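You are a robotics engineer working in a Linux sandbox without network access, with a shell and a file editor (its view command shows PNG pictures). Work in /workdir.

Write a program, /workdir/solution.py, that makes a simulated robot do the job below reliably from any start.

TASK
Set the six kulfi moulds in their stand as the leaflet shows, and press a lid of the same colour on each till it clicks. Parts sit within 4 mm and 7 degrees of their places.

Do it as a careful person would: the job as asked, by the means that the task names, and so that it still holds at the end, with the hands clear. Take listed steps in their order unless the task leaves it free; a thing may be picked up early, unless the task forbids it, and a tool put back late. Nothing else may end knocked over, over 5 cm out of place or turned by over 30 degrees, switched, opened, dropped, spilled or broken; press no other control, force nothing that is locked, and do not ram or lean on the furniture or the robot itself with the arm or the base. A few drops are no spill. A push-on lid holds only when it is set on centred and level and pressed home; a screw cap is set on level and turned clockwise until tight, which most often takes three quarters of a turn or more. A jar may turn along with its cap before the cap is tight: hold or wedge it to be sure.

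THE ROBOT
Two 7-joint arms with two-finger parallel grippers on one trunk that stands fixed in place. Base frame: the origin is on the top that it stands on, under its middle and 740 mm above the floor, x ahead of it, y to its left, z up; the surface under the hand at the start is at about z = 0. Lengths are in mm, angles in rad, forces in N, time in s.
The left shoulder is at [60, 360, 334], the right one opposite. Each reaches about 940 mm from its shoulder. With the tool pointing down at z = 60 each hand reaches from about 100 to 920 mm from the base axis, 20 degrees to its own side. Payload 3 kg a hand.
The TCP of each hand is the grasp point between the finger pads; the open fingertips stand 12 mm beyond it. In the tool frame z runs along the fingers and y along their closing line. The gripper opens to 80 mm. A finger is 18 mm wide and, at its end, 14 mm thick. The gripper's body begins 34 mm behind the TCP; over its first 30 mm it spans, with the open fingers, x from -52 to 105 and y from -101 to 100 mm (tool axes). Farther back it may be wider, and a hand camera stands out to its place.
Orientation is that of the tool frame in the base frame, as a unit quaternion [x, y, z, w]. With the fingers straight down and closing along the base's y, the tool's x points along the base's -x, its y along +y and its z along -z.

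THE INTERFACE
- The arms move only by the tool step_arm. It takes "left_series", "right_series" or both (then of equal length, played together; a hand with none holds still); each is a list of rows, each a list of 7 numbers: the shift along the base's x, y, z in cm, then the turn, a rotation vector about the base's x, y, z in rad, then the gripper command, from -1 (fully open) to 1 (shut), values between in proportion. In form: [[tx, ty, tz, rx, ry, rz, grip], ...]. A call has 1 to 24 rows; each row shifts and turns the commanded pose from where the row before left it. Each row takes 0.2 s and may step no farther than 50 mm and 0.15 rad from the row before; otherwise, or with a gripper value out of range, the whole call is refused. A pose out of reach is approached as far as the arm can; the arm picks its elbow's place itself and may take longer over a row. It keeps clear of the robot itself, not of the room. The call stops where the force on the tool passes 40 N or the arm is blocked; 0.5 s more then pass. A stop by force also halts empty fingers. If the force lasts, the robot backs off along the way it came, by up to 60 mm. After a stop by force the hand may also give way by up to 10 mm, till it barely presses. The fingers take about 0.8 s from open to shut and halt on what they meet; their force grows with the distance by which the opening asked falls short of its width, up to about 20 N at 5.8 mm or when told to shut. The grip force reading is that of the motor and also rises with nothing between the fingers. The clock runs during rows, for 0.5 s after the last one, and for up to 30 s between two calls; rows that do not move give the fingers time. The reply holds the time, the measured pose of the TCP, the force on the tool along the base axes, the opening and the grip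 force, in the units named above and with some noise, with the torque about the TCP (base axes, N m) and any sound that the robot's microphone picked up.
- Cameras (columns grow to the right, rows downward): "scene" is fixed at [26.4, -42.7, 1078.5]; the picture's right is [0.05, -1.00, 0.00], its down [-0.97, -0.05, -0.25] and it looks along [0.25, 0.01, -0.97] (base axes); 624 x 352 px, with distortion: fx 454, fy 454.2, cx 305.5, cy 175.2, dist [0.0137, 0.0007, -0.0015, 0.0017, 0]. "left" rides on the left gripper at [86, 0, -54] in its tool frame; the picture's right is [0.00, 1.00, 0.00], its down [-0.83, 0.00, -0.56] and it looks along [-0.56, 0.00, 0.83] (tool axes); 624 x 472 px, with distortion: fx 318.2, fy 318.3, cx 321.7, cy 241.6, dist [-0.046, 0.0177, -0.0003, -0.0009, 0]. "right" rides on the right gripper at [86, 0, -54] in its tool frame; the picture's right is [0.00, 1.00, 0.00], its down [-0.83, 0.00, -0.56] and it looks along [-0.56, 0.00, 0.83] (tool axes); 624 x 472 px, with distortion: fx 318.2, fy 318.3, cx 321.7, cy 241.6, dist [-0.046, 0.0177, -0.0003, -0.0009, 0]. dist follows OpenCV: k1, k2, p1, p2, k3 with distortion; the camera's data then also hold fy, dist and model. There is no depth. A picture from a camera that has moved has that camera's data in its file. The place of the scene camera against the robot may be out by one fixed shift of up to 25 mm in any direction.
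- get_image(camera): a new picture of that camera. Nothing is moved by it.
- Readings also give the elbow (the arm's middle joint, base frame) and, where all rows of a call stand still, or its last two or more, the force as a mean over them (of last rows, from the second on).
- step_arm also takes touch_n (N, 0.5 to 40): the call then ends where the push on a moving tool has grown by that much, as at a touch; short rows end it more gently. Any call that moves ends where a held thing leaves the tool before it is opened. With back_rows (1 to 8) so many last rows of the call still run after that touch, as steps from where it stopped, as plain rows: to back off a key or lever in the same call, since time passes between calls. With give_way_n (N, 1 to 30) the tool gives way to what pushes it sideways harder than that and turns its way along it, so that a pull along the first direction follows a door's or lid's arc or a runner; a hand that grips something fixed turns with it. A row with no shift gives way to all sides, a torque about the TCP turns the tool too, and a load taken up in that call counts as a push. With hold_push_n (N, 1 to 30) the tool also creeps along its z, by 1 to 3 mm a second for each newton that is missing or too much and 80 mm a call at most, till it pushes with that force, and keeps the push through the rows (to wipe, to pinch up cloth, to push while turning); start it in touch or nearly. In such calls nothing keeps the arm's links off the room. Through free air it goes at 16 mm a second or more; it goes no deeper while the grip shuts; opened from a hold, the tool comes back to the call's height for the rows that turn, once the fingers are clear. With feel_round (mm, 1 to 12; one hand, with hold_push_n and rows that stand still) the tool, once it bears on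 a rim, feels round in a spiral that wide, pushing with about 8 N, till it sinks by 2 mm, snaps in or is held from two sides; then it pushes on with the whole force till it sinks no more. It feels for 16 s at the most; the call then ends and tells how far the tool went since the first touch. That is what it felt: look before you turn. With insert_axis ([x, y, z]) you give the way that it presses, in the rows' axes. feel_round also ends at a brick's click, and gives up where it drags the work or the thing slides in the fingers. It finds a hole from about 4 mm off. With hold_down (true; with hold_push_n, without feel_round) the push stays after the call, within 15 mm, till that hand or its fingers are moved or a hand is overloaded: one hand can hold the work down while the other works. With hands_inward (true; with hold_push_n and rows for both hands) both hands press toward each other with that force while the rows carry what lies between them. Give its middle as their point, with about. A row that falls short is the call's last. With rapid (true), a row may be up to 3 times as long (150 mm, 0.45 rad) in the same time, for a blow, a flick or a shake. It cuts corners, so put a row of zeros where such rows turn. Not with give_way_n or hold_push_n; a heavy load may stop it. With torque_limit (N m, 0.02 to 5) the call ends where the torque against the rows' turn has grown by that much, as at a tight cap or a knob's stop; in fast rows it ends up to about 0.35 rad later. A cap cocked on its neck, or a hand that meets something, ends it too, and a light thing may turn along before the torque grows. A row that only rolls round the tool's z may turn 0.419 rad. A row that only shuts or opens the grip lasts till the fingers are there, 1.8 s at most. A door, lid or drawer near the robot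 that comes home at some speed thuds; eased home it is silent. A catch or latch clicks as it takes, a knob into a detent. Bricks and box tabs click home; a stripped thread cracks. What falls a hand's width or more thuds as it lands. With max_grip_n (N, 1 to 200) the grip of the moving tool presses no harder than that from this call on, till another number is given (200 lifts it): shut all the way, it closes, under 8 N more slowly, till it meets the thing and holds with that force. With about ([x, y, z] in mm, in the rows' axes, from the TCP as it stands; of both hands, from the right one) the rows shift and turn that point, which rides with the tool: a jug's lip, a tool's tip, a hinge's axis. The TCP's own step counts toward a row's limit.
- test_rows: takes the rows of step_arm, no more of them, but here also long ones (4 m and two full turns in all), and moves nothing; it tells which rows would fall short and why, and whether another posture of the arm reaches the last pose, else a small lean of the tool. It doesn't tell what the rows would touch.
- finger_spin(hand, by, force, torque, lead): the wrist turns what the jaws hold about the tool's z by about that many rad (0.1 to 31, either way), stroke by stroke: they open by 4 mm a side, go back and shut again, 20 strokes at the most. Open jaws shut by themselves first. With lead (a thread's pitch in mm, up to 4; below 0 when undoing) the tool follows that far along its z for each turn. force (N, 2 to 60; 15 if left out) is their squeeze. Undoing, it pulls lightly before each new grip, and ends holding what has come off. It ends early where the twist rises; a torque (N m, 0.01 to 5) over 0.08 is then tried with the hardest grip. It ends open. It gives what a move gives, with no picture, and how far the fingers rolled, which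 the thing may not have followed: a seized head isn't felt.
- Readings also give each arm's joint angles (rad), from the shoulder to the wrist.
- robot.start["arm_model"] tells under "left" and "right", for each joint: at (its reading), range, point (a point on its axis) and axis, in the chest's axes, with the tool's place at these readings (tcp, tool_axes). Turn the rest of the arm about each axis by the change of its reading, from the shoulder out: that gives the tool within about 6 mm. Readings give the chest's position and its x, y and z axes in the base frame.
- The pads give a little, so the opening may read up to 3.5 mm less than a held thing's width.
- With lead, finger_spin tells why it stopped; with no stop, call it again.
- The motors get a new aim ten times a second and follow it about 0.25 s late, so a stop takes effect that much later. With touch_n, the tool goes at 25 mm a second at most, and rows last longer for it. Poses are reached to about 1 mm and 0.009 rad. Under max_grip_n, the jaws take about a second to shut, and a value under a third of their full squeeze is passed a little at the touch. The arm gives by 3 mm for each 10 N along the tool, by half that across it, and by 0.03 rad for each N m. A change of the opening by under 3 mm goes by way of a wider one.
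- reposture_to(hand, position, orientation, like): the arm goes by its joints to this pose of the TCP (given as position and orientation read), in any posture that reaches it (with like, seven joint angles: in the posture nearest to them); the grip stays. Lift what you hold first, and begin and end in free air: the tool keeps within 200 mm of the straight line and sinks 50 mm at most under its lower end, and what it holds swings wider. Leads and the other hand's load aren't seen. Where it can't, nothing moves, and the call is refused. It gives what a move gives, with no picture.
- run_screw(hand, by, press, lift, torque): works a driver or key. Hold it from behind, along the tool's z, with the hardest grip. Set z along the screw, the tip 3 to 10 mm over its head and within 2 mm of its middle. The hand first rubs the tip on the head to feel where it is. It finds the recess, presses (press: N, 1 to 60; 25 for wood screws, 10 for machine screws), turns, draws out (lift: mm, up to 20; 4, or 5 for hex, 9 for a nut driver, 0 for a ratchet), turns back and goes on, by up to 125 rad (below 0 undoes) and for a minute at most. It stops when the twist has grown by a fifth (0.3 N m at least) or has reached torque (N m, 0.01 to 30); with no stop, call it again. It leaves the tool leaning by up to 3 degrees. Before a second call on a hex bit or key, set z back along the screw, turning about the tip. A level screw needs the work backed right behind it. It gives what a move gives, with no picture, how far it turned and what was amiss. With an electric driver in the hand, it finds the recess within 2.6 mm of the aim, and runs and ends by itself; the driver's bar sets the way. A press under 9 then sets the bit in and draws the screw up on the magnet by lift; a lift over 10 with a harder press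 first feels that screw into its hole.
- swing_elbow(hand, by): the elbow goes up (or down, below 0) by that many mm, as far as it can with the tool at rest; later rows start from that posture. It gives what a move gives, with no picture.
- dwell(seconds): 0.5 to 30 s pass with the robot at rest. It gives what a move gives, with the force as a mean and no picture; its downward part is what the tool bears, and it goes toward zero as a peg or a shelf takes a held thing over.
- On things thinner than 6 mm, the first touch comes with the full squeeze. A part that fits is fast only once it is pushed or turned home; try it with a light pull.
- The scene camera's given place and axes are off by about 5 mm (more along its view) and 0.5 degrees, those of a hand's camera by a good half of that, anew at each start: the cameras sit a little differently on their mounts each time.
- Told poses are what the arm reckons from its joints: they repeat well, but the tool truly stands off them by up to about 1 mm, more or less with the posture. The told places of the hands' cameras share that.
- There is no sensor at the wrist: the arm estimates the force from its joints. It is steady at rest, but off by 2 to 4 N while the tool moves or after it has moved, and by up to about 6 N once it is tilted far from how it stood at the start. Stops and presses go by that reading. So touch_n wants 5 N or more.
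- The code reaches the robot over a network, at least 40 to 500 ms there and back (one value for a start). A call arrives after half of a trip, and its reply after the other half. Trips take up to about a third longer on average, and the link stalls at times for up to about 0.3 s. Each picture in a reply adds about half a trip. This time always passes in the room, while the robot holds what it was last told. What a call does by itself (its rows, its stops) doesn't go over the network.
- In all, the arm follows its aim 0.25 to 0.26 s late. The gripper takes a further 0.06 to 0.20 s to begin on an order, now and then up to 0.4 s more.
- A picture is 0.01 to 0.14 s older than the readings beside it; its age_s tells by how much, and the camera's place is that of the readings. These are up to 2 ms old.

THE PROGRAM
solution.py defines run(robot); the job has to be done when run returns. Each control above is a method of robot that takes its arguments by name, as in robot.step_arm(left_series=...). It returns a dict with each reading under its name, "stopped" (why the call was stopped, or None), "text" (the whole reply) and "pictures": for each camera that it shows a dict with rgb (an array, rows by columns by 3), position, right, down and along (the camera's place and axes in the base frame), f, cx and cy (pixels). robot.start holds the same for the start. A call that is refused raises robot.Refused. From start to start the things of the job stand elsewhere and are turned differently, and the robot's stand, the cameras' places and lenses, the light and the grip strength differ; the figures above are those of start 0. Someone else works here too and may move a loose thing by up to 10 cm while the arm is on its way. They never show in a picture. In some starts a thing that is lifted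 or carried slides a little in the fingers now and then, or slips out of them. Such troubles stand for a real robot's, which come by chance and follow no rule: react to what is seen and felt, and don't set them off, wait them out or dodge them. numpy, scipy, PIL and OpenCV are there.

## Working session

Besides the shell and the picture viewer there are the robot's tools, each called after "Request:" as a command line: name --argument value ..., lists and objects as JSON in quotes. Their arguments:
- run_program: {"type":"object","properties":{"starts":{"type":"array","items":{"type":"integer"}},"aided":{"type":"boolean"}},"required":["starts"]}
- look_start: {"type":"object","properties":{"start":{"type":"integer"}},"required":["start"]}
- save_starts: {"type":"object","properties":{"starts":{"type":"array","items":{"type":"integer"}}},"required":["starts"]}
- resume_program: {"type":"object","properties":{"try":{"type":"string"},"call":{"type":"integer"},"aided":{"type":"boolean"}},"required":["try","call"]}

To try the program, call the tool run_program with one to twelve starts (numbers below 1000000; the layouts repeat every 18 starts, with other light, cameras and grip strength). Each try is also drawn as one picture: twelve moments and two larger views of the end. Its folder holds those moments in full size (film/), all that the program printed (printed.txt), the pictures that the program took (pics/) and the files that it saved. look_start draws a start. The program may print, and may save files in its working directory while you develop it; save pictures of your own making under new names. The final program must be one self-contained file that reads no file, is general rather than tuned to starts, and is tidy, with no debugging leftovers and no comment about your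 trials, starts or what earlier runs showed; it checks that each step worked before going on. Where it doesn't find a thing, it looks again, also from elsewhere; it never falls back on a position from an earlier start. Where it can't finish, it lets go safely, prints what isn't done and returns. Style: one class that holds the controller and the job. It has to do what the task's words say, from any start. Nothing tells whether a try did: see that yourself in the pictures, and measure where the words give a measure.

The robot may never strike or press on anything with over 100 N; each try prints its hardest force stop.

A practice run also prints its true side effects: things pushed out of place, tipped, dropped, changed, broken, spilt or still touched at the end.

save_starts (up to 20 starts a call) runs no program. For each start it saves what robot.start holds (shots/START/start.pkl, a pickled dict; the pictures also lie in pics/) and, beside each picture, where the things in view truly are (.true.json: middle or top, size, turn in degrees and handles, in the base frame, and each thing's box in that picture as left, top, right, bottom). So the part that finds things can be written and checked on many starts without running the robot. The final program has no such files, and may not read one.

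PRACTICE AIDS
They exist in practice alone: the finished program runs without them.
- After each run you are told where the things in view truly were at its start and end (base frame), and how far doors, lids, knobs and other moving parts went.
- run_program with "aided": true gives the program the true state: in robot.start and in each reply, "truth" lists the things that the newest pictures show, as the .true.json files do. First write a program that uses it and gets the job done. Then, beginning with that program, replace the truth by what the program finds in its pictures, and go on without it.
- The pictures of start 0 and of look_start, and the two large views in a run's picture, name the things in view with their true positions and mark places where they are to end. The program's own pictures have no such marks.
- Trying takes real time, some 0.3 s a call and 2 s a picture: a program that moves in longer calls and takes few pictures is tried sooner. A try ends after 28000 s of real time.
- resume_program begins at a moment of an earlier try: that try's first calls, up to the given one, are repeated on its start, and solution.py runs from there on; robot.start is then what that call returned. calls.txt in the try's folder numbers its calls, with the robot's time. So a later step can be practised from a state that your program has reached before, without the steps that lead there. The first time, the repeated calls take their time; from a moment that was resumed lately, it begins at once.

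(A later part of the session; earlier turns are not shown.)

Request:
run_program --starts '[92,93,94,95,96,97,98,99,100,101,102,103]'

```text
start 92: the program ran to its end; ended at 488 s after 275 calls; force stops 0; side effects: none; picture: runs/028_start92/film.png
truly, at the start (base frame, mm): kulfi stand middle [365.0, -44.0, 23.0], turned -85.0 degrees; yellow kulfi mould middle [388.0, 252.0, 43.0], turned -127.0 degrees; green kulfi mould middle [498.0, 333.0, 39.0], turned 55.0 degrees; pink kulfi mould middle [204.0, 5.0, 39.0], turned -76.0 degrees; pink kulfi mould middle [320.0, 146.0, 43.0], turned -89.0 degrees; green kulfi mould middle [500.0, 206.0, 39.0], turned 88.0 degrees; yellow kulfi mould middle [319.0, 304.0, 43.0], turned 90.0 degrees; yellow mould lid middle [388.0, -420.0, 12.0], turned 14.0 degrees; green mould lid middle [311.0, -378.0, 12.0], turned 74.0 degrees; pink mould lid middle [521.0, -314.0, 8.0], turned 168.0 degrees; pink mould lid middle [409.0, -228.0, 12.0], turned 107.0 degrees; green mould lid middle [212.0, -354.0, 8.0], turned 166.0 degrees; yellow mould lid middle [194.0, -139.0, 8.0], turned 8.0 degrees; kulfi leaflet middle [652.0, -40.0, 133.0], turned -93.0 degrees; small grey tray middle [360.0, -325.0, 7.0], turned -90.0 degrees; small black tray middle [360.0, 225.0, 7.0], turned -90.0 degrees
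truly, at the end (base frame, mm): kulfi stand middle [365.0, -44.0, 23.0], turned -85.0 degrees; yellow kulfi mould middle [395.0, 32.0, 46.0], turned -142.0 degrees; green kulfi mould middle [330.0, -46.0, 46.0], turned 39.0 degrees; pink kulfi mould middle [407.0, -112.0, 46.0], turned -79.0 degrees; pink kulfi mould middle [322.0, 24.0, 46.0], turned -91.0 degrees; green kulfi mould middle [402.0, -39.0, 46.0], turned 59.0 degrees; yellow kulfi mould middle [337.0, -118.0, 46.0], turned -30.0 degrees; yellow mould lid middle [337.0, -118.0, 82.0], turned 74.0 degrees; green mould lid middle [402.0, -39.0, 82.0], turned 117.0 degrees; pink mould lid middle [322.0, 24.0, 82.0], turned 173.0 degrees; pink mould lid middle [407.0, -112.0, 82.0], turned 52.0 degrees; green mould lid middle [330.0, -46.0, 82.0], turned -75.0 degrees; yellow mould lid middle [395.0, 32.0, 82.0], turned 58.0 degrees; red checked cloth middle [302.0, 520.0, 24.0], its own corners [[383.0, 523.0, 1.0], [331.0, 423.0, 1.0], [215.0, 407.0, 18.0], [347.0, 566.0, 1.0]], 21% lying open; yellow dishcloth middle [490.0, 506.0, 18.0], its own corners [[447.0, 516.0, 6.0], [490.0, 431.0, 1.0], [544.0, 539.0, 6.0], [499.0, 619.0, 2.0]], 25% lying open; small grey tray middle [360.0, -325.0, 7.0], turned -90.0 degrees
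All six moulds are in the stand with their lids on.
real 896 {'step_arm': 496.24, 'get_image': 131.48, 'test_rows': 69.62, 'reposture_to': 10.76} cpu 83 views 68

start 93: the program ran to its end; ended at 514 s after 297 calls; force stops 0; side effects: none; picture: runs/028_start93/film.png
truly, at the start (base frame, mm): kulfi stand middle [262.0, -57.0, 23.0], turned -1.0 degrees; yellow kulfi mould middle [214.0, 106.0, 39.0], turned -36.0 degrees; green kulfi mould middle [504.0, 336.0, 39.0], turned 63.0 degrees; pink kulfi mould middle [322.0, 131.0, 43.0], turned 90.0 degrees; pink kulfi mould middle [383.0, 249.0, 43.0], turned 14.0 degrees; green kulfi mould middle [401.0, 154.0, 43.0], turned 99.0 degrees; yellow kulfi mould middle [230.0, 238.0, 39.0], turned 27.0 degrees; yellow mould lid middle [481.0, -406.0, 8.0], turned -121.0 degrees; green mould lid middle [436.0, -126.0, 8.0], turned 86.0 degrees; pink mould lid middle [412.0, -323.0, 12.0], turned 162.0 degrees; pink mould lid middle [441.0, -35.0, 8.0], turned 134.0 degrees; green mould lid middle [222.0, -326.0, 8.0], turned -112.0 degrees; yellow mould lid middle [379.0, -399.0, 12.0], turned -84.0 degrees; kulfi leaflet middle [641.0, -98.0, 133.0], turned -84.0 degrees; small grey tray middle [360.0, -325.0, 7.0], turned -90.0 degrees; stone mortar middle [700.0, -490.0, 45.0], turned -90.0 degrees
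truly, at the end (base frame, mm): kulfi stand middle [262.0, -57.0, 23.0], turned -1.0 degrees; yellow kulfi mould middle [190.0, -19.0, 46.0], turned -17.0 degrees; green kulfi mould middle [262.0, -92.0, 46.0], turned -23.0 degrees; pink kulfi mould middle [334.0, -22.0, 46.0], turned 25.0 degrees; pink kulfi mould middle [190.0, -92.0, 46.0], turned -100.0 degrees; green kulfi mould middle [263.0, -21.0, 46.0], turned 147.0 degrees; yellow kulfi mould middle [235.0, 272.0, 19.0], turned -1.0 degrees; yellow mould lid middle [481.0, -406.0, 8.0], turned -121.0 degrees; green mould lid middle [436.0, -126.0, 8.0], turned 86.0 degrees; pink mould lid middle [412.0, -323.0, 12.0], turned 162.0 degrees; pink mould lid middle [441.0, -35.0, 8.0], turned 134.0 degrees; green mould lid middle [222.0, -326.0, 8.0], turned -112.0 degrees; yellow mould lid middle [379.0, -399.0, 12.0], turned -84.0 degrees; red checked cloth middle [302.0, 520.0, 24.0], its own corners [[383.0, 523.0, 1.0], [331.0, 423.0, 1.0], [215.0, 407.0, 18.0], [347.0, 566.0, 1.0]], 21% lying open; yellow dishcloth middle [490.0, 506.0, 18.0], its own corners [[447.0, 516.0, 6.0], [490.0, 431.0, 1.0], [544.0, 539.0, 6.0], [499.0, 619.0, 2.0]], 25% lying open; small grey tray middle [360.0, -325.0, 7.0], turned -90.0 degrees
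At the mould of the front right hole: the left hand didn't arrive: stopped in row 5 (left hand): the held thing left the tool; the commanded pose is now the measured one.
At the mould of the front right hole: no loose yellow mould is within reach.
At the mould of the front right hole: no loose yellow mould is within reach.
At the mould of the front right hole: no loose yellow mould is within reach.
At the mould of the front right hole: no loose yellow mould is within reach.
At the mould of the front right hole: no loose yellow mould is within reach.
At the mould of the front right hole: no loose yellow mould is within reach.
Not done: the mould of the front right hole, the lid of the back right hole, the lid of the back middle hole, the lid of the back left hole, the lid of the front right hole, the lid of the front middle hole, the lid of the front left hole.
real 956 {'step_arm': 380.43, 'get_image': 155.44, 'test_rows': 136.26, 'reposture_to': 4.16} cpu 154 views 84

start 94: the program ran to its end; ended at 558 s after 338 calls; force stops 0; side effects: none; picture: runs/028_start94/film.png
truly, at the start (base frame, mm): kulfi stand middle [392.0, -102.0, 23.0], turned -87.0 degrees; yellow kulfi mould middle [319.0, 175.0, 43.0], turned 90.0 degrees; green kulfi mould middle [435.0, 364.0, 39.0], turned -179.0 degrees; pink kulfi mould middle [494.0, 287.0, 39.0], turned -7.0 degrees; pink kulfi mould middle [213.0, 134.0, 39.0], turned -90.0 degrees; green kulfi mould middle [408.0, 190.0, 43.0], turned -108.0 degrees; yellow kulfi mould middle [227.0, 288.0, 39.0], turned 7.0 degrees; yellow mould lid middle [582.0, -477.0, 8.0], turned 114.0 degrees; green mould lid middle [361.0, -471.0, 12.0], turned 172.0 degrees; pink mould lid middle [231.0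, -251.0, 8.0], turned -39.0 degrees; pink mould lid middle [392.0, -318.0, 12.0], turned 156.0 degrees; green mould lid middle [228.0, -377.0, 8.0], turned 114.0 degrees; yellow mould lid middle [220.0, -96.0, 8.0], turned 23.0 degrees; kulfi leaflet middle [620.0, -142.0, 133.0], turned -94.0 degrees; small grey tray middle [360.0, -375.0, 7.0], turned -90.0 degrees; small black tray middle [360.0, 175.0, 7.0], turned -90.0 degrees
truly, at the end (base frame, mm): kulfi stand middle [392.0, -102.0, 23.0], turned -87.0 degrees; yellow kulfi mould middle [424.0, -29.0, 46.0], turned 171.0 degrees; green kulfi mould middle [355.0, -104.0, 46.0], turned 64.0 degrees; pink kulfi mould middle [352.0, -33.0, 46.0], turned -21.0 degrees; pink kulfi mould middle [432.0, -173.0, 46.0], turned -72.0 degrees; green kulfi mould middle [428.0, -99.0, 46.0], turned -160.0 degrees; yellow kulfi mould middle [361.0, -176.0, 46.0], turned -123.0 degrees; yellow mould lid middle [361.0, -176.0, 82.0], turned 76.0 degrees; green mould lid middle [355.0, -104.0, 82.0], turned -56.0 degrees; pink mould lid middle [352.0, -33.0, 82.0], turned -82.0 degrees; pink mould lid middle [432.0, -173.0, 82.0], turned 172.0 degrees; green mould lid middle [428.0, -99.0, 82.0], turned -112.0 degrees; yellow mould lid middle [424.0, -29.0, 82.0], turned 75.0 degrees; red checked cloth middle [301.0, 470.0, 24.0], its own corners [[383.0, 473.0, 1.0], [331.0, 373.0, 1.0], [215.0, 357.0, 18.0], [347.0, 516.0, 1.0]], 21% lying open; yellow dishcloth middle [490.0, 456.0, 18.0], its own corners [[447.0, 466.0, 6.0], [490.0, 381.0, 1.0], [544.0, 489.0, 6.0], [499.0, 569.0, 2.0]], 25% lying open; small grey tray middle [360.0, -375.0, 7.0], turned -90.0 degrees
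At the mould of the back right hole: the pink mould isn't where it was.
At the mould of the back left hole: the left hand didn't arrive: stopped in row 5 (left hand): the held thing left the tool; the commanded pose is now the measured one.
All six moulds are in the stand with their lids on.
real 976 {'step_arm': 495.04, 'get_image': 140.9, 'test_rows': 87.71, 'reposture_to': 15.24} cpu 115 views 88

start 95: the program ran to its end; ended at 555 s after 317 calls; force stops 0; side effects: none; picture: runs/028_start95/film.png
truly, at the start (base frame, mm): kulfi stand middle [374.0, -117.0, 23.0], turned -87.0 degrees; yellow kulfi mould middle [247.0, -14.0, 39.0], turned 155.0 degrees; green kulfi mould middle [388.0, 154.0, 43.0], turned -136.0 degrees; pink kulfi mould middle [213.0, 104.0, 39.0], turned -12.0 degrees; pink kulfi mould middle [503.0, 236.0, 39.0], turned -109.0 degrees; yellow kulfi mould middle [319.0, 254.0, 43.0], turned 90.0 degrees; yellow mould lid middle [419.0, -312.0, 12.0], turned -180.0 degrees; green mould lid middle [212.0, -226.0, 8.0], turned -162.0 degrees; pink mould lid middle [588.0, -435.0, 8.0], turned 73.0 degrees; pink mould lid middle [213.0, -512.0, 8.0], turned 156.0 degrees; green mould lid middle [215.0, -319.0, 8.0], turned 103.0 degrees; yellow mould lid middle [312.0, -423.0, 12.0], turned -105.0 degrees; kulfi leaflet middle [635.0, -88.0, 133.0], turned -84.0 degrees; stone mortar middle [700.0, -540.0, 45.0], turned -90.0 degrees; lid middle [690.0, -690.0, 126.0], turned -90.0 degrees; small grey tray middle [360.0, -375.0, 7.0], turned -90.0 degrees
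truly, at the end (base frame, mm): kulfi stand middle [374.0, -117.0, 23.0], turned -87.0 degrees; yellow kulfi mould middle [405.0, -42.0, 46.0], turned -142.0 degrees; green kulfi mould middle [409.0, -114.0, 46.0], turned 160.0 degrees; pink kulfi mould middle [413.0, -187.0, 46.0], turned 50.0 degrees; pink kulfi mould middle [333.0, -46.0, 46.0], turned -136.0 degrees; green kulfi mould middle [337.0, -119.0, 46.0], turned 177.0 degrees; yellow kulfi mould middle [342.0, -191.0, 46.0], turned -33.0 degrees; yellow mould lid middle [405.0, -42.0, 82.0], turned -108.0 degrees; green mould lid middle [409.0, -114.0, 82.0], turned 154.0 degrees; pink mould lid middle [413.0, -187.0, 82.0], turned -58.0 degrees; pink mould lid middle [333.0, -46.0, 82.0], turned 58.0 degrees; green mould lid middle [337.0, -119.0, 82.0], turned -116.0 degrees; yellow mould lid middle [342.0, -191.0, 82.0], turned -74.0 degrees; red checked cloth middle [301.0, 470.0, 24.0], its own corners [[383.0, 473.0, 1.0], [331.0, 373.0, 1.0], [215.0, 357.0, 18.0], [347.0, 516.0, 1.0]], 21% lying open; yellow dishcloth middle [490.0, 456.0, 18.0], its own corners [[447.0, 466.0, 6.0], [490.0, 381.0, 1.0], [544.0, 489.0, 6.0], [499.0, 569.0, 2.0]], 25% lying open; small grey tray middle [360.0, -375.0, 7.0], turned -90.0 degrees
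At the lid of the back right hole: the pink lid isn't where it was.
All six moulds are in the stand with their lids on.
real 1009 {'step_arm': 546.75, 'get_image': 147.0, 'test_rows': 88.79, 'reposture_to': 3.37} cpu 102 views 79

start 96: the program ran to its end; ended at 659 s after 376 calls; force stops 0; side effects: none; picture: runs/028_start96/film.png
truly, at the start (base frame, mm): kulfi stand middle [360.0, -100.0, 23.0], turned -90.0 degrees; yellow kulfi mould middle [388.0, 183.0, 43.0], turned 138.0 degrees; green kulfi mould middle [327.0, 259.0, 43.0], turned 38.0 degrees; pink kulfi mould middle [198.0, -89.0, 39.0], turned 22.0 degrees; pink kulfi mould middle [498.0, 231.0, 39.0], turned -33.0 degrees; green kulfi mould middle [320.0, 153.0, 43.0], turned -90.0 degrees; yellow kulfi mould middle [225.0, 274.0, 39.0], turned 151.0 degrees; yellow mould lid middle [225.0, -403.0, 8.0], turned 25.0 degrees; green mould lid middle [491.0, -369.0, 8.0], turned -70.0 degrees; pink mould lid middle [221.0, -201.0, 8.0], turned 20.0 degrees; pink mould lid middle [403.0, -384.0, 12.0], turned -87.0 degrees; green mould lid middle [376.0, -303.0, 12.0], turned -56.0 degrees; yellow mould lid middle [225.0, -316.0, 8.0], turned 41.0 degrees; kulfi leaflet middle [646.0, -159.0, 133.0], turned -92.0 degrees; small black tray middle [360.0, 175.0, 7.0], turned -90.0 degrees; small grey tray middle [371.0, -383.0, 7.0], turned -90.0 degrees
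truly, at the end (base frame, mm): kulfi stand middle [360.0, -100.0, 23.0], turned -90.0 degrees; yellow kulfi mould middle [395.0, -27.0, 46.0], turned 109.0 degrees; green kulfi mould middle [323.0, -99.0, 46.0], turned 32.0 degrees; pink kulfi mould middle [396.0, -173.0, 46.0], turned 44.0 degrees; pink kulfi mould middle [323.0, -29.0, 46.0], turned -18.0 degrees; green kulfi mould middle [396.0, -99.0, 46.0], turned 0.0 degrees; yellow kulfi mould middle [325.0, -172.0, 46.0], turned 67.0 degrees; yellow mould lid middle [325.0, -172.0, 82.0], turned 141.0 degrees; green mould lid middle [323.0, -99.0, 82.0], turned -31.0 degrees; pink mould lid middle [396.0, -173.0, 82.0], turned 161.0 degrees; pink mould lid middle [323.0, -28.0, 83.0], turned -46.0 degrees; green mould lid middle [396.0, -99.0, 82.0], turned -78.0 degrees; yellow mould lid middle [395.0, -27.0, 82.0], turned 76.0 degrees; red checked cloth middle [301.0, 470.0, 24.0], its own corners [[383.0, 473.0, 1.0], [331.0, 373.0, 1.0], [215.0, 357.0, 18.0], [347.0, 516.0, 1.0]], 21% lying open; yellow dishcloth middle [490.0, 456.0, 18.0], its own corners [[447.0, 466.0, 6.0], [490.0, 381.0, 1.0], [544.0, 489.0, 6.0], [499.0, 569.0, 2.0]], 25% lying open; small grey tray middle [371.0, -383.0, 7.0], turned -90.0 degrees
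At the mould of the back right hole: the right hand didn't arrive: stopped in row 5 (right hand): the held thing left the tool; the commanded pose is now the measured one.
At the mould of the back middle hole: the left hand didn't arrive: stopped in row 5 (left hand): the held thing left the tool; the commanded pose is now the measured one.
At the mould of the front middle hole: the green mould isn't where it was.
All six moulds are in the stand with their lids on.
real 1124 {'step_arm': 571.12, 'get_image': 172.45, 'test_rows': 105.56, 'reposture_to': 4.65} cpu 139 views 100

start 97: the program ran to its end; ended at 540 s after 295 calls; force stops 0; side effects: none; picture: runs/028_start97/film.png
truly, at the start (base frame, mm): kulfi stand middle [264.0, 11.0, 23.0], turned 172.0 degrees; yellow kulfi mould middle [219.0, 276.0, 39.0], turned 17.0 degrees; green kulfi mould middle [401.0, 354.0, 43.0], turned 90.0 degrees; pink kulfi mould middle [319.0, 196.0, 43.0], turned 90.0 degrees; pink kulfi mould middle [502.0, 335.0, 39.0], turned 71.0 degrees; green kulfi mould middle [451.0, -2.0, 39.0], turned -72.0 degrees; yellow kulfi mould middle [381.0, 269.0, 43.0], turned -112.0 degrees; yellow mould lid middle [354.0, -370.0, 12.0], turned -51.0 degrees; green mould lid middle [215.0, -404.0, 8.0], turned 105.0 degrees; pink mould lid middle [619.0, -237.0, 8.0], turned -99.0 degrees; pink mould lid middle [519.0, -366.0, 8.0], turned 101.0 degrees; green mould lid middle [364.0, -123.0, 8.0], turned -176.0 degrees; yellow mould lid middle [343.0, -280.0, 12.0], turned 117.0 degrees; kulfi leaflet middle [608.0, 43.0, 133.0], turned -89.0 degrees; stone mortar middle [700.0, -440.0, 45.0], turned -90.0 degrees; lid middle [690.0, -590.0, 126.0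], turned -90.0 degrees
truly, at the end (base frame, mm): kulfi stand middle [264.0, 11.0, 23.0], turned 172.0 degrees; yellow kulfi mould middle [198.0, 57.0, 46.0], turned 49.0 degrees; green kulfi mould middle [259.0, -24.0, 46.0], turned 48.0 degrees; pink kulfi mould middle [339.0, 37.0, 46.0], turned 141.0 degrees; pink kulfi mould middle [187.0, -14.0, 46.0], turned 50.0 degrees; green kulfi mould middle [269.0, 47.0, 46.0], turned -99.0 degrees; yellow kulfi mould middle [330.0, -33.0, 46.0], turned -138.0 degrees; yellow mould lid middle [330.0, -33.0, 82.0], turned 69.0 degrees; green mould lid middle [259.0, -24.0, 82.0], turned -139.0 degrees; pink mould lid middle [339.0, 37.0, 82.0], turned 36.0 degrees; pink mould lid middle [187.0, -14.0, 82.0], turned 141.0 degrees; green mould lid middle [269.0, 47.0, 82.0], turned 127.0 degrees; yellow mould lid middle [198.0, 57.0, 82.0], turned 129.0 degrees; teal t-shirt middle [369.0, -568.0, 32.0], its own corners (two of the hem, then the upper outer ends) [[365.0, -489.0, 1.0], [373.0, -561.0, 1.0], [271.0, -617.0, 1.0], [446.0, -513.0, 1.0]], the middle of its top edge [347.0, -652.0, 5.0], 20% lying open; red checked cloth middle [302.0, 570.0, 24.0], its own corners [[383.0, 573.0, 1.0], [331.0, 473.0, 1.0], [215.0, 457.0, 18.0], [347.0, 616.0, 1.0]], 21% lying open; yellow dishcloth middle [490.0, 556.0, 18.0], its own corners [[447.0, 566.0, 6.0], [490.0, 481.0, 1.0], [544.0, 589.0, 6.0], [499.0, 669.0, 2.0]], 25% lying open
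All six moulds are in the stand with their lids on.
real 954 {'step_arm': 553.44, 'get_image': 139.64, 'test_rows': 74.29, 'reposture_to': 4.73} cpu 80 views 71

start 98: the program ran to its end; ended at 505 s after 300 calls; force stops 0; side effects: none; picture: runs/028_start98/film.png
truly, at the start (base frame, mm): kulfi stand middle [387.0, -6.0, 23.0], turned -84.0 degrees; yellow kulfi mould middle [384.0, 303.0, 43.0], turned 65.0 degrees; green kulfi mould middle [215.0, 133.0, 39.0], turned -41.0 degrees; pink kulfi mould middle [210.0, 15.0, 39.0], turned 105.0 degrees; pink kulfi mould middle [223.0, 391.0, 39.0], turned -109.0 degrees; green kulfi mould middle [358.0, 198.0, 43.0], turned -156.0 degrees; yellow kulfi mould middle [502.0, 399.0, 39.0], turned -43.0 degrees; yellow mould lid middle [519.0, -464.0, 8.0], turned -118.0 degrees; green mould lid middle [362.0, -342.0, 12.0], turned -147.0 degrees; pink mould lid middle [234.0, -253.0, 8.0], turned 166.0 degrees; pink mould lid middle [236.0, -352.0, 8.0], turned 58.0 degrees; green mould lid middle [281.0, -431.0, 8.0], turned 175.0 degrees; yellow mould lid middle [541.0, -318.0, 8.0], turned -127.0 degrees; small grey tray middle [360.0, -275.0, 7.0], turned -90.0 degrees; kulfi leaflet middle [644.0, 44.0, 133.0], turned -87.0 degrees; stone mortar middle [700.0, -440.0, 45.0], turned -90.0 degrees
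truly, at the end (base frame, mm): kulfi stand middle [387.0, -6.0, 23.0], turned -84.0 degrees; yellow kulfi mould middle [415.0, 70.0, 46.0], turned -5.0 degrees; green kulfi mould middle [351.0, -9.0, 46.0], turned -143.0 degrees; pink kulfi mould middle [429.0, -74.0, 46.0], turned 136.0 degrees; pink kulfi mould middle [342.0, 61.0, 46.0], turned 95.0 degrees; green kulfi mould middle [422.0, -2.0, 46.0], turned 178.0 degrees; yellow kulfi mould middle [359.0, -82.0, 46.0], turned -70.0 degrees; yellow mould lid middle [359.0, -82.0, 82.0], turned -55.0 degrees; green mould lid middle [422.0, -2.0, 82.0], turned -143.0 degrees; pink mould lid middle [429.0, -74.0, 82.0], turned 124.0 degrees; pink mould lid middle [342.0, 61.0, 82.0], turned -176.0 degrees; green mould lid middle [351.0, -9.0, 82.0], turned -95.0 degrees; yellow mould lid middle [415.0, 70.0, 82.0], turned -57.0 degrees; teal t-shirt middle [370.0, -568.0, 32.0], its own corners (two of the hem, then the upper outer ends) [[365.0, -489.0, 1.0], [373.0, -561.0, 1.0], [271.0, -617.0, 1.0], [447.0, -513.0, 1.0]], the middle of its top edge [347.0, -652.0, 5.0], 20% lying open; red checked cloth middle [301.0, 570.0, 24.0], its own corners [[383.0, 573.0, 1.0], [331.0, 473.0, 1.0], [215.0, 457.0, 18.0], [347.0, 616.0, 1.0]], 21% lying open; yellow dishcloth middle [490.0, 556.0, 18.0], its own corners [[447.0, 566.0, 6.0], [489.0, 481.0, 1.0], [544.0, 589.0, 6.0], [499.0, 669.0, 2.0]], 25% lying open
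At the mould of the front right hole: the yellow mould isn't where it was.
All six moulds are in the stand with their lids on.
real 884 {'step_arm': 477.48, 'get_image': 135.17, 'test_rows': 74.66, 'reposture_to': 4.72} cpu 91 views 78

start 99: the program ran to its end; ended at 475 s after 290 calls; force stops 0; side effects: none; picture: runs/028_start99/film.png
truly, at the start (base frame, mm): kulfi stand middle [257.0, 108.0, 23.0], turned -80.0 degrees; yellow kulfi mould middle [486.0, 24.0, 39.0], turned -66.0 degrees; green kulfi mould middle [225.0, 474.0, 39.0], turned -35.0 degrees; pink kulfi mould middle [416.0, 179.0, 39.0], turned -7.0 degrees; pink kulfi mould middle [435.0, 410.0, 43.0], turned 93.0 degrees; green kulfi mould middle [363.0, 391.0, 43.0], turned 31.0 degrees; yellow kulfi mould middle [348.0, 486.0, 43.0], turned 93.0 degrees; yellow mould lid middle [549.0, -354.0, 8.0], turned 77.0 degrees; green mould lid middle [217.0, -189.0, 8.0], turned -76.0 degrees; pink mould lid middle [567.0, -239.0, 8.0], turned 125.0 degrees; pink mould lid middle [413.0, -84.0, 12.0], turned -55.0 degrees; green mould lid middle [237.0, -102.0, 8.0], turned -11.0 degrees; yellow mould lid middle [215.0, -325.0, 8.0], turned 10.0 degrees; small black tray middle [393.0, 408.0, 7.0], turned -87.0 degrees; kulfi leaflet middle [641.0, 103.0, 133.0], turned -93.0 degrees; small grey tray middle [360.0, -175.0, 7.0], turned -90.0 degrees
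truly, at the end (base frame, mm): kulfi stand middle [257.0, 108.0, 23.0], turned -80.0 degrees; yellow kulfi mould middle [280.0, 186.0, 46.0], turned 21.0 degrees; green kulfi mould middle [221.0, 102.0, 46.0], turned -113.0 degrees; pink kulfi mould middle [305.0, 44.0, 46.0], turned -29.0 degrees; pink kulfi mould middle [208.0, 172.0, 46.0], turned 51.0 degrees; green kulfi mould middle [293.0, 115.0, 46.0], turned -96.0 degrees; yellow kulfi mould middle [236.0, 31.0, 46.0], turned 21.0 degrees; yellow mould lid middle [236.0, 31.0, 82.0], turned 131.0 degrees; green mould lid middle [221.0, 102.0, 82.0], turned 34.0 degrees; pink mould lid middle [208.0, 172.0, 82.0], turned 49.0 degrees; pink mould lid middle [305.0, 44.0, 82.0], turned 13.0 degrees; green mould lid middle [293.0, 115.0, 82.0], turned 147.0 degrees; yellow mould lid middle [280.0, 186.0, 82.0], turned -40.0 degrees; teal t-shirt middle [369.0, -468.0, 32.0], its own corners (two of the hem, then the upper outer ends) [[365.0, -389.0, 1.0], [373.0, -461.0, 1.0], [271.0, -517.0, 1.0], [446.0, -413.0, 1.0]], the middle of its top edge [347.0, -552.0, 5.0], 20% lying open; small black tray middle [393.0, 408.0, 7.0], turned -87.0 degrees; lid middle [690.0, -490.0, 126.0], turned -90.0 degrees
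All six moulds are in the stand with their lids on.
real 898 {'step_arm': 525.83, 'get_image': 121.56, 'test_rows': 72.36, 'reposture_to': 3.96} cpu 82 views 71

start 100: the program ran to its end; ended at 514 s after 311 calls; force stops 0; side effects: none; picture: runs/028_start100/film.png
truly, at the start (base frame, mm): kulfi stand middle [254.0, -127.0, 23.0], turned 161.0 degrees; yellow kulfi mould middle [319.0, 175.0, 43.0], turned 90.0 degrees; green kulfi mould middle [400.0, 106.0, 43.0], turned -148.0 degrees; pink kulfi mould middle [502.0, 169.0, 39.0], turned -175.0 degrees; pink kulfi mould middle [223.0, 243.0, 39.0], turned 68.0 degrees; green kulfi mould middle [226.0, 125.0, 39.0], turned 18.0 degrees; yellow kulfi mould middle [319.0, 254.0, 43.0], turned 90.0 degrees; yellow mould lid middle [438.0, -144.0, 8.0], turned -95.0 degrees; green mould lid middle [477.0, -259.0, 8.0], turned 89.0 degrees; pink mould lid middle [357.0, -427.0, 12.0], turned -40.0 degrees; pink mould lid middle [579.0, -435.0, 8.0], turned -155.0 degrees; green mould lid middle [222.0, -285.0, 8.0], turned -46.0 degrees; yellow mould lid middle [317.0, -290.0, 12.0], turned 104.0 degrees; kulfi leaflet middle [638.0, -118.0, 133.0], turned -83.0 degrees; small grey tray middle [360.0, -375.0, 7.0], turned -90.0 degrees; stone mortar middle [700.0, -540.0, 45.0], turned -90.0 degrees
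truly, at the end (base frame, mm): kulfi stand middle [254.0, -127.0, 23.0], turned 161.0 degrees; yellow kulfi mould middle [198.0, -69.0, 46.0], turned 78.0 degrees; green kulfi mould middle [243.0, -161.0, 46.0], turned 162.0 degrees; pink kulfi mould middle [175.0, -138.0, 46.0], turned 138.0 degrees; pink kulfi mould middle [333.0, -116.0, 46.0], turned -41.0 degrees; green kulfi mould middle [265.0, -94.0, 46.0], turned 55.0 degrees; yellow kulfi mould middle [310.0, -185.0, 46.0], turned -16.0 degrees; yellow mould lid middle [310.0, -185.0, 82.0], turned 140.0 degrees; green mould lid middle [243.0, -161.0, 82.0], turned 106.0 degrees; pink mould lid middle [333.0, -116.0, 82.0], turned -46.0 degrees; pink mould lid middle [175.0, -138.0, 82.0], turned -103.0 degrees; green mould lid middle [265.0, -94.0, 82.0], turned 38.0 degrees; yellow mould lid middle [198.0, -69.0, 82.0], turned 169.0 degrees; red checked cloth middle [302.0, 470.0, 24.0], its own corners [[383.0, 473.0, 1.0], [331.0, 373.0, 1.0], [215.0, 357.0, 18.0], [347.0, 516.0, 1.0]], 21% lying open; yellow dishcloth middle [490.0, 456.0, 18.0], its own corners [[447.0, 466.0, 6.0], [490.0, 381.0, 1.0], [544.0, 489.0, 6.0], [499.0, 569.0, 2.0]], 25% lying open; small grey tray middle [360.0, -375.0, 7.0], turned -90.0 degrees
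At the mould of the back middle hole: the left hand didn't arrive: stopped in row 5 (left hand): the held thing left the tool; the commanded pose is now the measured one.
All six moulds are in the stand with their lids on.
real 955 {'step_arm': 515.92, 'get_image': 141.41, 'test_rows': 82.36, 'reposture_to': 4.49} cpu 101 views 81

start 101: the program ran to its end; ended at 532 s after 298 calls; force stops 0; side effects: none; picture: runs/028_start101/film.png
truly, at the start (base frame, mm): kulfi stand middle [354.0, -63.0, 23.0], turned 27.0 degrees; yellow kulfi mould middle [217.0, 241.0, 39.0], turned 29.0 degrees; green kulfi mould middle [502.0, 296.0, 39.0], turned -119.0 degrees; pink kulfi mould middle [319.0, 146.0, 43.0], turned 90.0 degrees; pink kulfi mould middle [401.0, 300.0, 43.0], turned 158.0 degrees; green kulfi mould middle [401.0, 146.0, 43.0], turned 90.0 degrees; yellow kulfi mould middle [382.0, 215.0, 43.0], turned -136.0 degrees; yellow mould lid middle [353.0, -328.0, 12.0], turned 1.0 degrees; green mould lid middle [318.0, -243.0, 12.0], turned 90.0 degrees; pink mould lid middle [494.0, -326.0, 8.0], turned 146.0 degrees; pink mould lid middle [402.0, -243.0, 12.0], turned 90.0 degrees; green mould lid middle [216.0, -340.0, 8.0], turned -154.0 degrees; yellow mould lid middle [353.0, -480.0, 8.0], turned -99.0 degrees; kulfi leaflet middle [641.0, -6.0, 133.0], turned -84.0 degrees; small black tray middle [360.0, 225.0, 7.0], turned -90.0 degrees; small grey tray middle [360.0, -325.0, 7.0], turned -90.0 degrees
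truly, at the end (base frame, mm): kulfi stand middle [354.0, -63.0, 23.0], turned 27.0 degrees; yellow kulfi mould middle [274.0, -62.0, 46.0], turned 127.0 degrees; green kulfi mould middle [337.0, -31.0, 46.0], turned -123.0 degrees; pink kulfi mould middle [305.0, -127.0, 46.0], turned 7.0 degrees; pink kulfi mould middle [402.0, 1.0, 46.0], turned 152.0 degrees; green kulfi mould middle [369.0, -95.0, 46.0], turned -175.0 degrees; yellow kulfi mould middle [435.0, -64.0, 46.0], turned -25.0 degrees; yellow mould lid middle [435.0, -64.0, 82.0], turned -20.0 degrees; green mould lid middle [369.0, -95.0, 82.0], turned 31.0 degrees; pink mould lid middle [402.0, 1.0, 82.0], turned -148.0 degrees; pink mould lid middle [305.0, -127.0, 82.0], turned 30.0 degrees; green mould lid middle [337.0, -31.0, 82.0], turned -108.0 degrees; yellow mould lid middle [274.0, -62.0, 82.0], turned 176.0 degrees; red checked cloth middle [302.0, 520.0, 24.0], its own corners [[383.0, 523.0, 1.0], [331.0, 423.0, 1.0], [215.0, 407.0, 18.0], [347.0, 566.0, 1.0]], 21% lying open; yellow dishcloth middle [490.0, 506.0, 18.0], its own corners [[447.0, 516.0, 6.0], [490.0, 431.0, 1.0], [544.0, 539.0, 6.0], [499.0, 619.0, 2.0]], 25% lying open; small grey tray middle [360.0, -325.0, 7.0], turned -90.0 degrees
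All six moulds are in the stand with their lids on.
real 968 {'step_arm': 516.15, 'get_image': 140.75, 'test_rows': 88.77, 'reposture_to': 12.03} cpu 94 views 71

start 102: the program ran to its end; ended at 824 s after 449 calls; force stops 0; side effects: none; picture: runs/028_start102/film.png
truly, at the start (base frame, mm): kulfi stand middle [388.0, 7.0, 23.0], turned -82.0 degrees; yellow kulfi mould middle [318.0, 275.0, 43.0], turned 90.0 degrees; green kulfi mould middle [401.0, 354.0, 43.0], turned 90.0 degrees; pink kulfi mould middle [371.0, 205.0, 43.0], turned 138.0 degrees; pink kulfi mould middle [225.0, 248.0, 39.0], turned -104.0 degrees; green kulfi mould middle [220.0, 141.0, 39.0], turned -130.0 degrees; yellow kulfi mould middle [501.0, 377.0, 39.0], turned -134.0 degrees; yellow mould lid middle [242.0, -358.0, 8.0], turned -128.0 degrees; green mould lid middle [372.0, -179.0, 12.0], turned -146.0 degrees; pink mould lid middle [210.0, -255.0, 8.0], turned 47.0 degrees; pink mould lid middle [208.0, -89.0, 8.0], turned 130.0 degrees; green mould lid middle [524.0, -386.0, 8.0], turned 42.0 degrees; yellow mould lid middle [356.0, -288.0, 12.0], turned -33.0 degrees; kulfi leaflet middle [633.0, -102.0, 133.0], turned -89.0 degrees; small black tray middle [360.0, 275.0, 7.0], turned -90.0 degrees; small grey tray middle [360.0, -275.0, 7.0], turned -90.0 degrees
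truly, at the end (base frame, mm): kulfi stand middle [388.0, 7.0, 23.0], turned -82.0 degrees; yellow kulfi mould middle [413.0, 84.0, 46.0], turned -18.0 degrees; green kulfi mould middle [424.0, 12.0, 46.0], turned -53.0 degrees; pink kulfi mould middle [433.0, -59.0, 46.0], turned 129.0 degrees; pink kulfi mould middle [344.0, 73.0, 46.0], turned 131.0 degrees; green kulfi mould middle [351.0, 2.0, 46.0], turned -49.0 degrees; yellow kulfi mould middle [361.0, -69.0, 46.0], turned 151.0 degrees; yellow mould lid middle [361.0, -69.0, 82.0], turned 5.0 degrees; green mould lid middle [424.0, 12.0, 82.0], turned 169.0 degrees; pink mould lid middle [344.0, 73.0, 82.0], turned 162.0 degrees; pink mould lid middle [433.0, -59.0, 82.0], turned 168.0 degrees; green mould lid middle [351.0, 2.0, 82.0], turned 90.0 degrees; yellow mould lid middle [413.0, 84.0, 82.0], turned 89.0 degrees; teal t-shirt middle [370.0, -568.0, 32.0], its own corners (two of the hem, then the upper outer ends) [[365.0, -489.0, 1.0], [373.0, -561.0, 1.0], [271.0, -617.0, 1.0], [447.0, -513.0, 1.0]], the middle of its top edge [347.0, -652.0, 5.0], 20% lying open; red checked cloth middle [301.0, 570.0, 24.0], its own corners [[383.0, 573.0, 1.0], [331.0, 473.0, 1.0], [215.0, 457.0, 18.0], [347.0, 616.0, 1.0]], 21% lying open; yellow dishcloth middle [490.0, 556.0, 18.0], its own corners [[447.0, 566.0, 6.0], [489.0, 481.0, 1.0], [544.0, 589.0, 6.0], [499.0, 669.0, 2.0]], 25% lying open
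At the mould of the back middle hole: the left hand didn't arrive: stopped in row 9 (left hand): the held thing left the tool; the commanded pose is now the measured one.
At the mould of the back middle hole: the right hand didn't arrive: stopped in row 9 (right hand): the force on the tool changed by as much as was asked; the commanded pose now lies on the row's line, as far along as the tool got.
At the mould of the front middle hole: the left hand didn't arrive: stopped in row 7 (left hand): the held thing left the tool; the commanded pose is now the measured one.
At the lid of the back right hole: the pink lid isn't where it was.
All six moulds are in the stand with their lids on.
real 1378 {'step_arm': 750.54, 'get_image': 202.76, 'test_rows': 149.53, 'reposture_to': 7.17} cpu 176 views 123

start 103: the program ran to its end; ended at 464 s after 277 calls; force stops 0; side effects: none; picture: runs/028_start103/film.png
truly, at the start (base frame, mm): kulfi stand middle [358.0, -6.0, 23.0], turned -95.0 degrees; yellow kulfi mould middle [181.0, 77.0, 39.0], turned 111.0 degrees; green kulfi mould middle [401.0, 354.0, 43.0], turned 90.0 degrees; pink kulfi mould middle [316.0, 221.0, 43.0], turned -149.0 degrees; pink kulfi mould middle [401.0, 275.0, 43.0], turned 90.0 degrees; green kulfi mould middle [504.0, 326.0, 39.0], turned 28.0 degrees; yellow kulfi mould middle [214.0, 312.0, 39.0], turned -144.0 degrees; yellow mould lid middle [568.0, -428.0, 8.0], turned 104.0 degrees; green mould lid middle [214.0, -145.0, 8.0], turned 57.0 degrees; pink mould lid middle [228.0, -319.0, 8.0], turned -101.0 degrees; pink mould lid middle [413.0, -183.0, 12.0], turned 140.0 degrees; green mould lid middle [234.0, -412.0, 8.0], turned 34.0 degrees; yellow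 mould lid middle [366.0, -270.0, 12.0], turned 118.0 degrees; stone mortar middle [700.0, -440.0, 45.0], turned -90.0 degrees; kulfi leaflet middle [660.0, -8.0, 133.0], turned -88.0 degrees; small grey tray middle [360.0, -275.0, 7.0], turned -90.0 degrees
truly, at the end (base frame, mm): kulfi stand middle [358.0, -6.0, 23.0], turned -95.0 degrees; yellow kulfi mould middle [401.0, 61.0, 46.0], turned 179.0 degrees; green kulfi mould middle [322.0, -2.0, 46.0], turned -44.0 degrees; pink kulfi mould middle [388.0, -80.0, 46.0], turned -142.0 degrees; pink kulfi mould middle [328.0, 70.0, 46.0], turned 53.0 degrees; green kulfi mould middle [394.0, -9.0, 46.0], turned -70.0 degrees; yellow kulfi mould middle [316.0, -74.0, 46.0], turned 86.0 degrees; yellow mould lid middle [316.0, -74.0, 82.0], turned 142.0 degrees; green mould lid middle [394.0, -9.0, 82.0], turned -11.0 degrees; pink mould lid middle [328.0, 70.0, 82.0], turned 47.0 degrees; pink mould lid middle [388.0, -80.0, 82.0], turned 80.0 degrees; green mould lid middle [322.0, -2.0, 82.0], turned 138.0 degrees; yellow mould lid middle [401.0, 61.0, 82.0], turned 139.0 degrees; teal t-shirt middle [370.0, -568.0, 32.0], its own corners (two of the hem, then the upper outer ends) [[365.0, -489.0, 1.0], [373.0, -561.0, 1.0], [271.0, -617.0, 1.0], [447.0, -513.0, 1.0]], the middle of its top edge [347.0, -652.0, 5.0], 20% lying open; red checked cloth middle [301.0, 570.0, 24.0], its own corners [[383.0, 573.0, 1.0], [331.0, 473.0, 1.0], [215.0, 457.0, 18.0], [347.0, 616.0, 1.0]], 21% lying open; yellow dishcloth middle [490.0, 556.0, 18.0], its own corners [[447.0, 566.0, 6.0], [489.0, 481.0, 1.0], [544.0, 589.0, 6.0], [499.0, 669.0, 2.0]], 25% lying open
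All six moulds are in the stand with their lids on.
real 894 {'step_arm': 516.63, 'get_image': 127.85, 'test_rows': 67.27, 'reposture_to': 3.25} cpu 78 views 68
```

```bash
cd /workdir; grep -v fit_any_way runs/028_start96/log.txt | awk '/==== step \(5, .lid/{f=1} f' | tail -22 | cut -c1-200; echo; grep -v fit_any_way runs/028_start93/log.txt | grep -v "send\|look" | tail -32 | cut -c1-420 | head -14
```

```text
[ 639.2] send right 10 {} [368.6   11.7  123.     0.72  -0.    -0.  ] F [-1.1, 0.1, 1.5] gap 50.5  
[ 639.2] look 98 right
[ 639.2]     hold [-0.19 -0.01  2.32 -0.    0.  ] True
[ 639.2]     sight_seated mould pink [322.6  -28.02  85.02]  sup 0.75 score 0.75 seen 1.00
[ 641.3] send right 6 {} [322.2  -28.3  104.1    0.72  -0.     0.  ] F [-1.7, 1.2, 0.6] gap 50.5  
[ 641.3] look 99 right
[ 641.3]     hold [-0.28 -0.02  2.37 -0.    0.  ] True
[ 642.7] send right 2 {} [322.6  -27.1  102.3    0.72  -0.     0.  ] F [-1.5, 0.1, -1.3] gap 50.5  
[ 643.7] send right 2 {} [323.6  -28.4  102.1    0.72  -0.     0.  ] F [0.1, 0.3, 0.0] gap 50.5  
[ 644.7] send right 2 {} [322.4  -28.1  102.3    0.72  -0.     0.  ] F [0.9, 1.9, 0.2] gap 50.5  
[ 645.8] send right 2 {} [322.5  -28.1  102.3    0.72  -0.     0.  ] F [0.3, 1.6, 0.8] gap 50.5  
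[ 646.9] send right 2 {} [322.9  -27.6  102.2    0.72   0.     0.01] F [-2.2, 1.4, 0.7] gap 50.5  
[ 649.7] send right 12 {'touch_n': 14} [323.3  -27.5   89.     0.72  -0.     0.01] F [-2.6, 0.9, 2.5] gap 50.5 snap stopped in row 11 (right hand): the force on the tool changed by as much as was aske
[ 650.8] send right 1 {} [323.3  -27.5   89.     0.72   0.     0.01] F [-2.9, 0.2, 0.4] gap 61.4  
[ 652.2] send right 4 {} [323.   -27.7  153.9    0.72   0.     0.01] F [-0.1, 1.5, 1.3] gap 61.4  
[ 652.2] look 100 right
[ 652.2]     sight_seated lid pink [322.96 -27.92  91.02]  sup 0.88 score 0.88 seen 1.00
[ 652.2] draw_back
[ 653.5] send left 1 {} [391.9 418.4 349.    0.    0.6  -0. ] F [1.1, 1.1, 0.6] gap 70.7  
[ 654.5] send right 1 {} [323.   -27.7  153.8    0.72   0.     0.01] F [-1.0, 1.5, 0.4] gap 71.3  
[ 655.6] send right 2 {} [323.2  -27.8  175.4    0.72  -0.     0.01] F [-2.5, 1.2, -1.0] gap 71.3  
[ 658.6] send right 11 {} [ 389.6 -419.8  350.3    0.     0.6   -0. ] F [-2.1, 0.8, 0.1] gap 71.3  

[ 412.8]     stand [262.15 -56.53  46.    -0.03]
[ 412.8] survey 55 [('lid', 'green', [223, -326, 16]), ('lid', 'pink', [410, -323, 20]), ('lid', 'yellow', [379, -399, 20]), ('lid', 'green', [436, -127, 16]), ('lid', 'pink', [440, -37, 16]), ('lid', 'yellow', [478, -405, 16]), ('mould', 'yellow', [240, 310, 22], array([0.15, 0.98, 0.13]))] [array([ 357.58, -325.72,   13.28,   -1.58]), array([363.12, 209.07,  13.46,  -1.57])] [array([-3.6 , -0.46,  0.47, -1.66, -1.1
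[ 412.8] ==== step (3, 'mould')
[ 412.8] not in reach right [[233.37397699623986, 265.515996087132, 165.0, 4.541707699017441, 0.30761431334239164, 0.1731245952590761], [233.37397699623986, 265.515996087132, 22.840518966870256, 4.541707699017441, 0.30761431334239164, 0.1731245952590761]]
[ 412.8] not in reach right [[233.37397699623986, 265.515996087132, 200.0, 4.541707699017441, 0.30761431334239164, 0.1731245952590761], [233.37397699623986, 265.515996087132, 165.0, 4.541707699017441, 0.30761431334239164, 0.1731245952590761], [233.37397699623986, 265.515996087132, 22.840518966870256, 4.541707699017441, 0.30761431334239164, 0.1731245952590761]]
[ 412.8] not in reach right [[233.37397699623986, 265.515996087132, 165.0, 1.4001150454276488, -0.30761431334239164, -0.1731245952590763], [233.37397699623986, 265.515996087132, 22.84051896687027, 1.4001150454276488, -0.30761431334239164, -0.1731245952590763]]
[ 412.8] not in reach right [[233.37397699623986, 265.515996087132, 200.0, 1.4001150454276488, -0.30761431334239164, -0.1731245952590763], [233.37397699623986, 265.515996087132, 165.0, 1.4001150454276488, -0.30761431334239164, -0.1731245952590763], [233.37397699623986, 265.515996087132, 22.84051896687027, 1.4001150454276488, -0.30761431334239164, -0.1731245952590763]]
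[ 412.8] not in reach right [[238.21561934615724, 297.8923774216233, 165.0, 1.4223539221843202, -0.055684363527193526, 0.0], [238.21561934615724, 297.8923774216233, 26.982300633873603, 1.4223539221843202, -0.055684363527193526, 0.0]]
[ 412.8] not in reach right [[238.21561934615724, 297.8923774216233, 200.0, 1.4223539221843202, -0.055684363527193526, 0.0], [238.21561934615724, 297.8923774216233, 165.0, 1.4223539221843202, -0.055684363527193526, 0.0], [238.21561934615724, 297.8923774216233, 26.982300633873603, 1.4223539221843202, -0.055684363527193526, 0.0]]
[ 412.8] not in reach right [[238.21561934615724, 297.8923774216233, 165.0, 4.563946575774113, 0.05568436352719397, 2.220446049250313e-16], [238.21561934615724, 297.8923774216233, 26.982300633873617, 4.563946575774113, 0.05568436352719397, 2.220446049250313e-16]]
[ 412.8] not in reach right [[238.21561934615724, 297.8923774216233, 200.0, 4.563946575774113, 0.05568436352719397, 2.220446049250313e-16], [238.21561934615724, 297.8923774216233, 165.0, 4.563946575774113, 0.05568436352719397, 2.220446049250313e-16], [238.21561934615724, 297.8923774216233, 26.982300633873617, 4.563946575774113, 0.05568436352719397, 2.220446049250313e-16]]
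[ 412.8] draw_back
[ 454.6]     stand [262.72 -56.26  46.    -0.03]
[ 454.6] survey 49 [('lid', 'green', [222, -326, 16]), ('lid', 'yellow', [378, -398, 20]), ('lid', 'green', [435, -128, 16]), ('lid', 'pink', [439, -36, 16]), ('lid', 'pink', [411, -324, 20]), ('lid', 'yellow', [479, -408, 16]), ('mould', 'yellow', [240, 311, 21], array([0.14, 0.98, 0.1 ]))] [array([ 356.87, -324.82,   13.09,    1.56]), array([362.92, 209.8 ,  13.13,  -1.57])] [array([-3.6 , -0.46,  0.47, -1.66, -1.1
```

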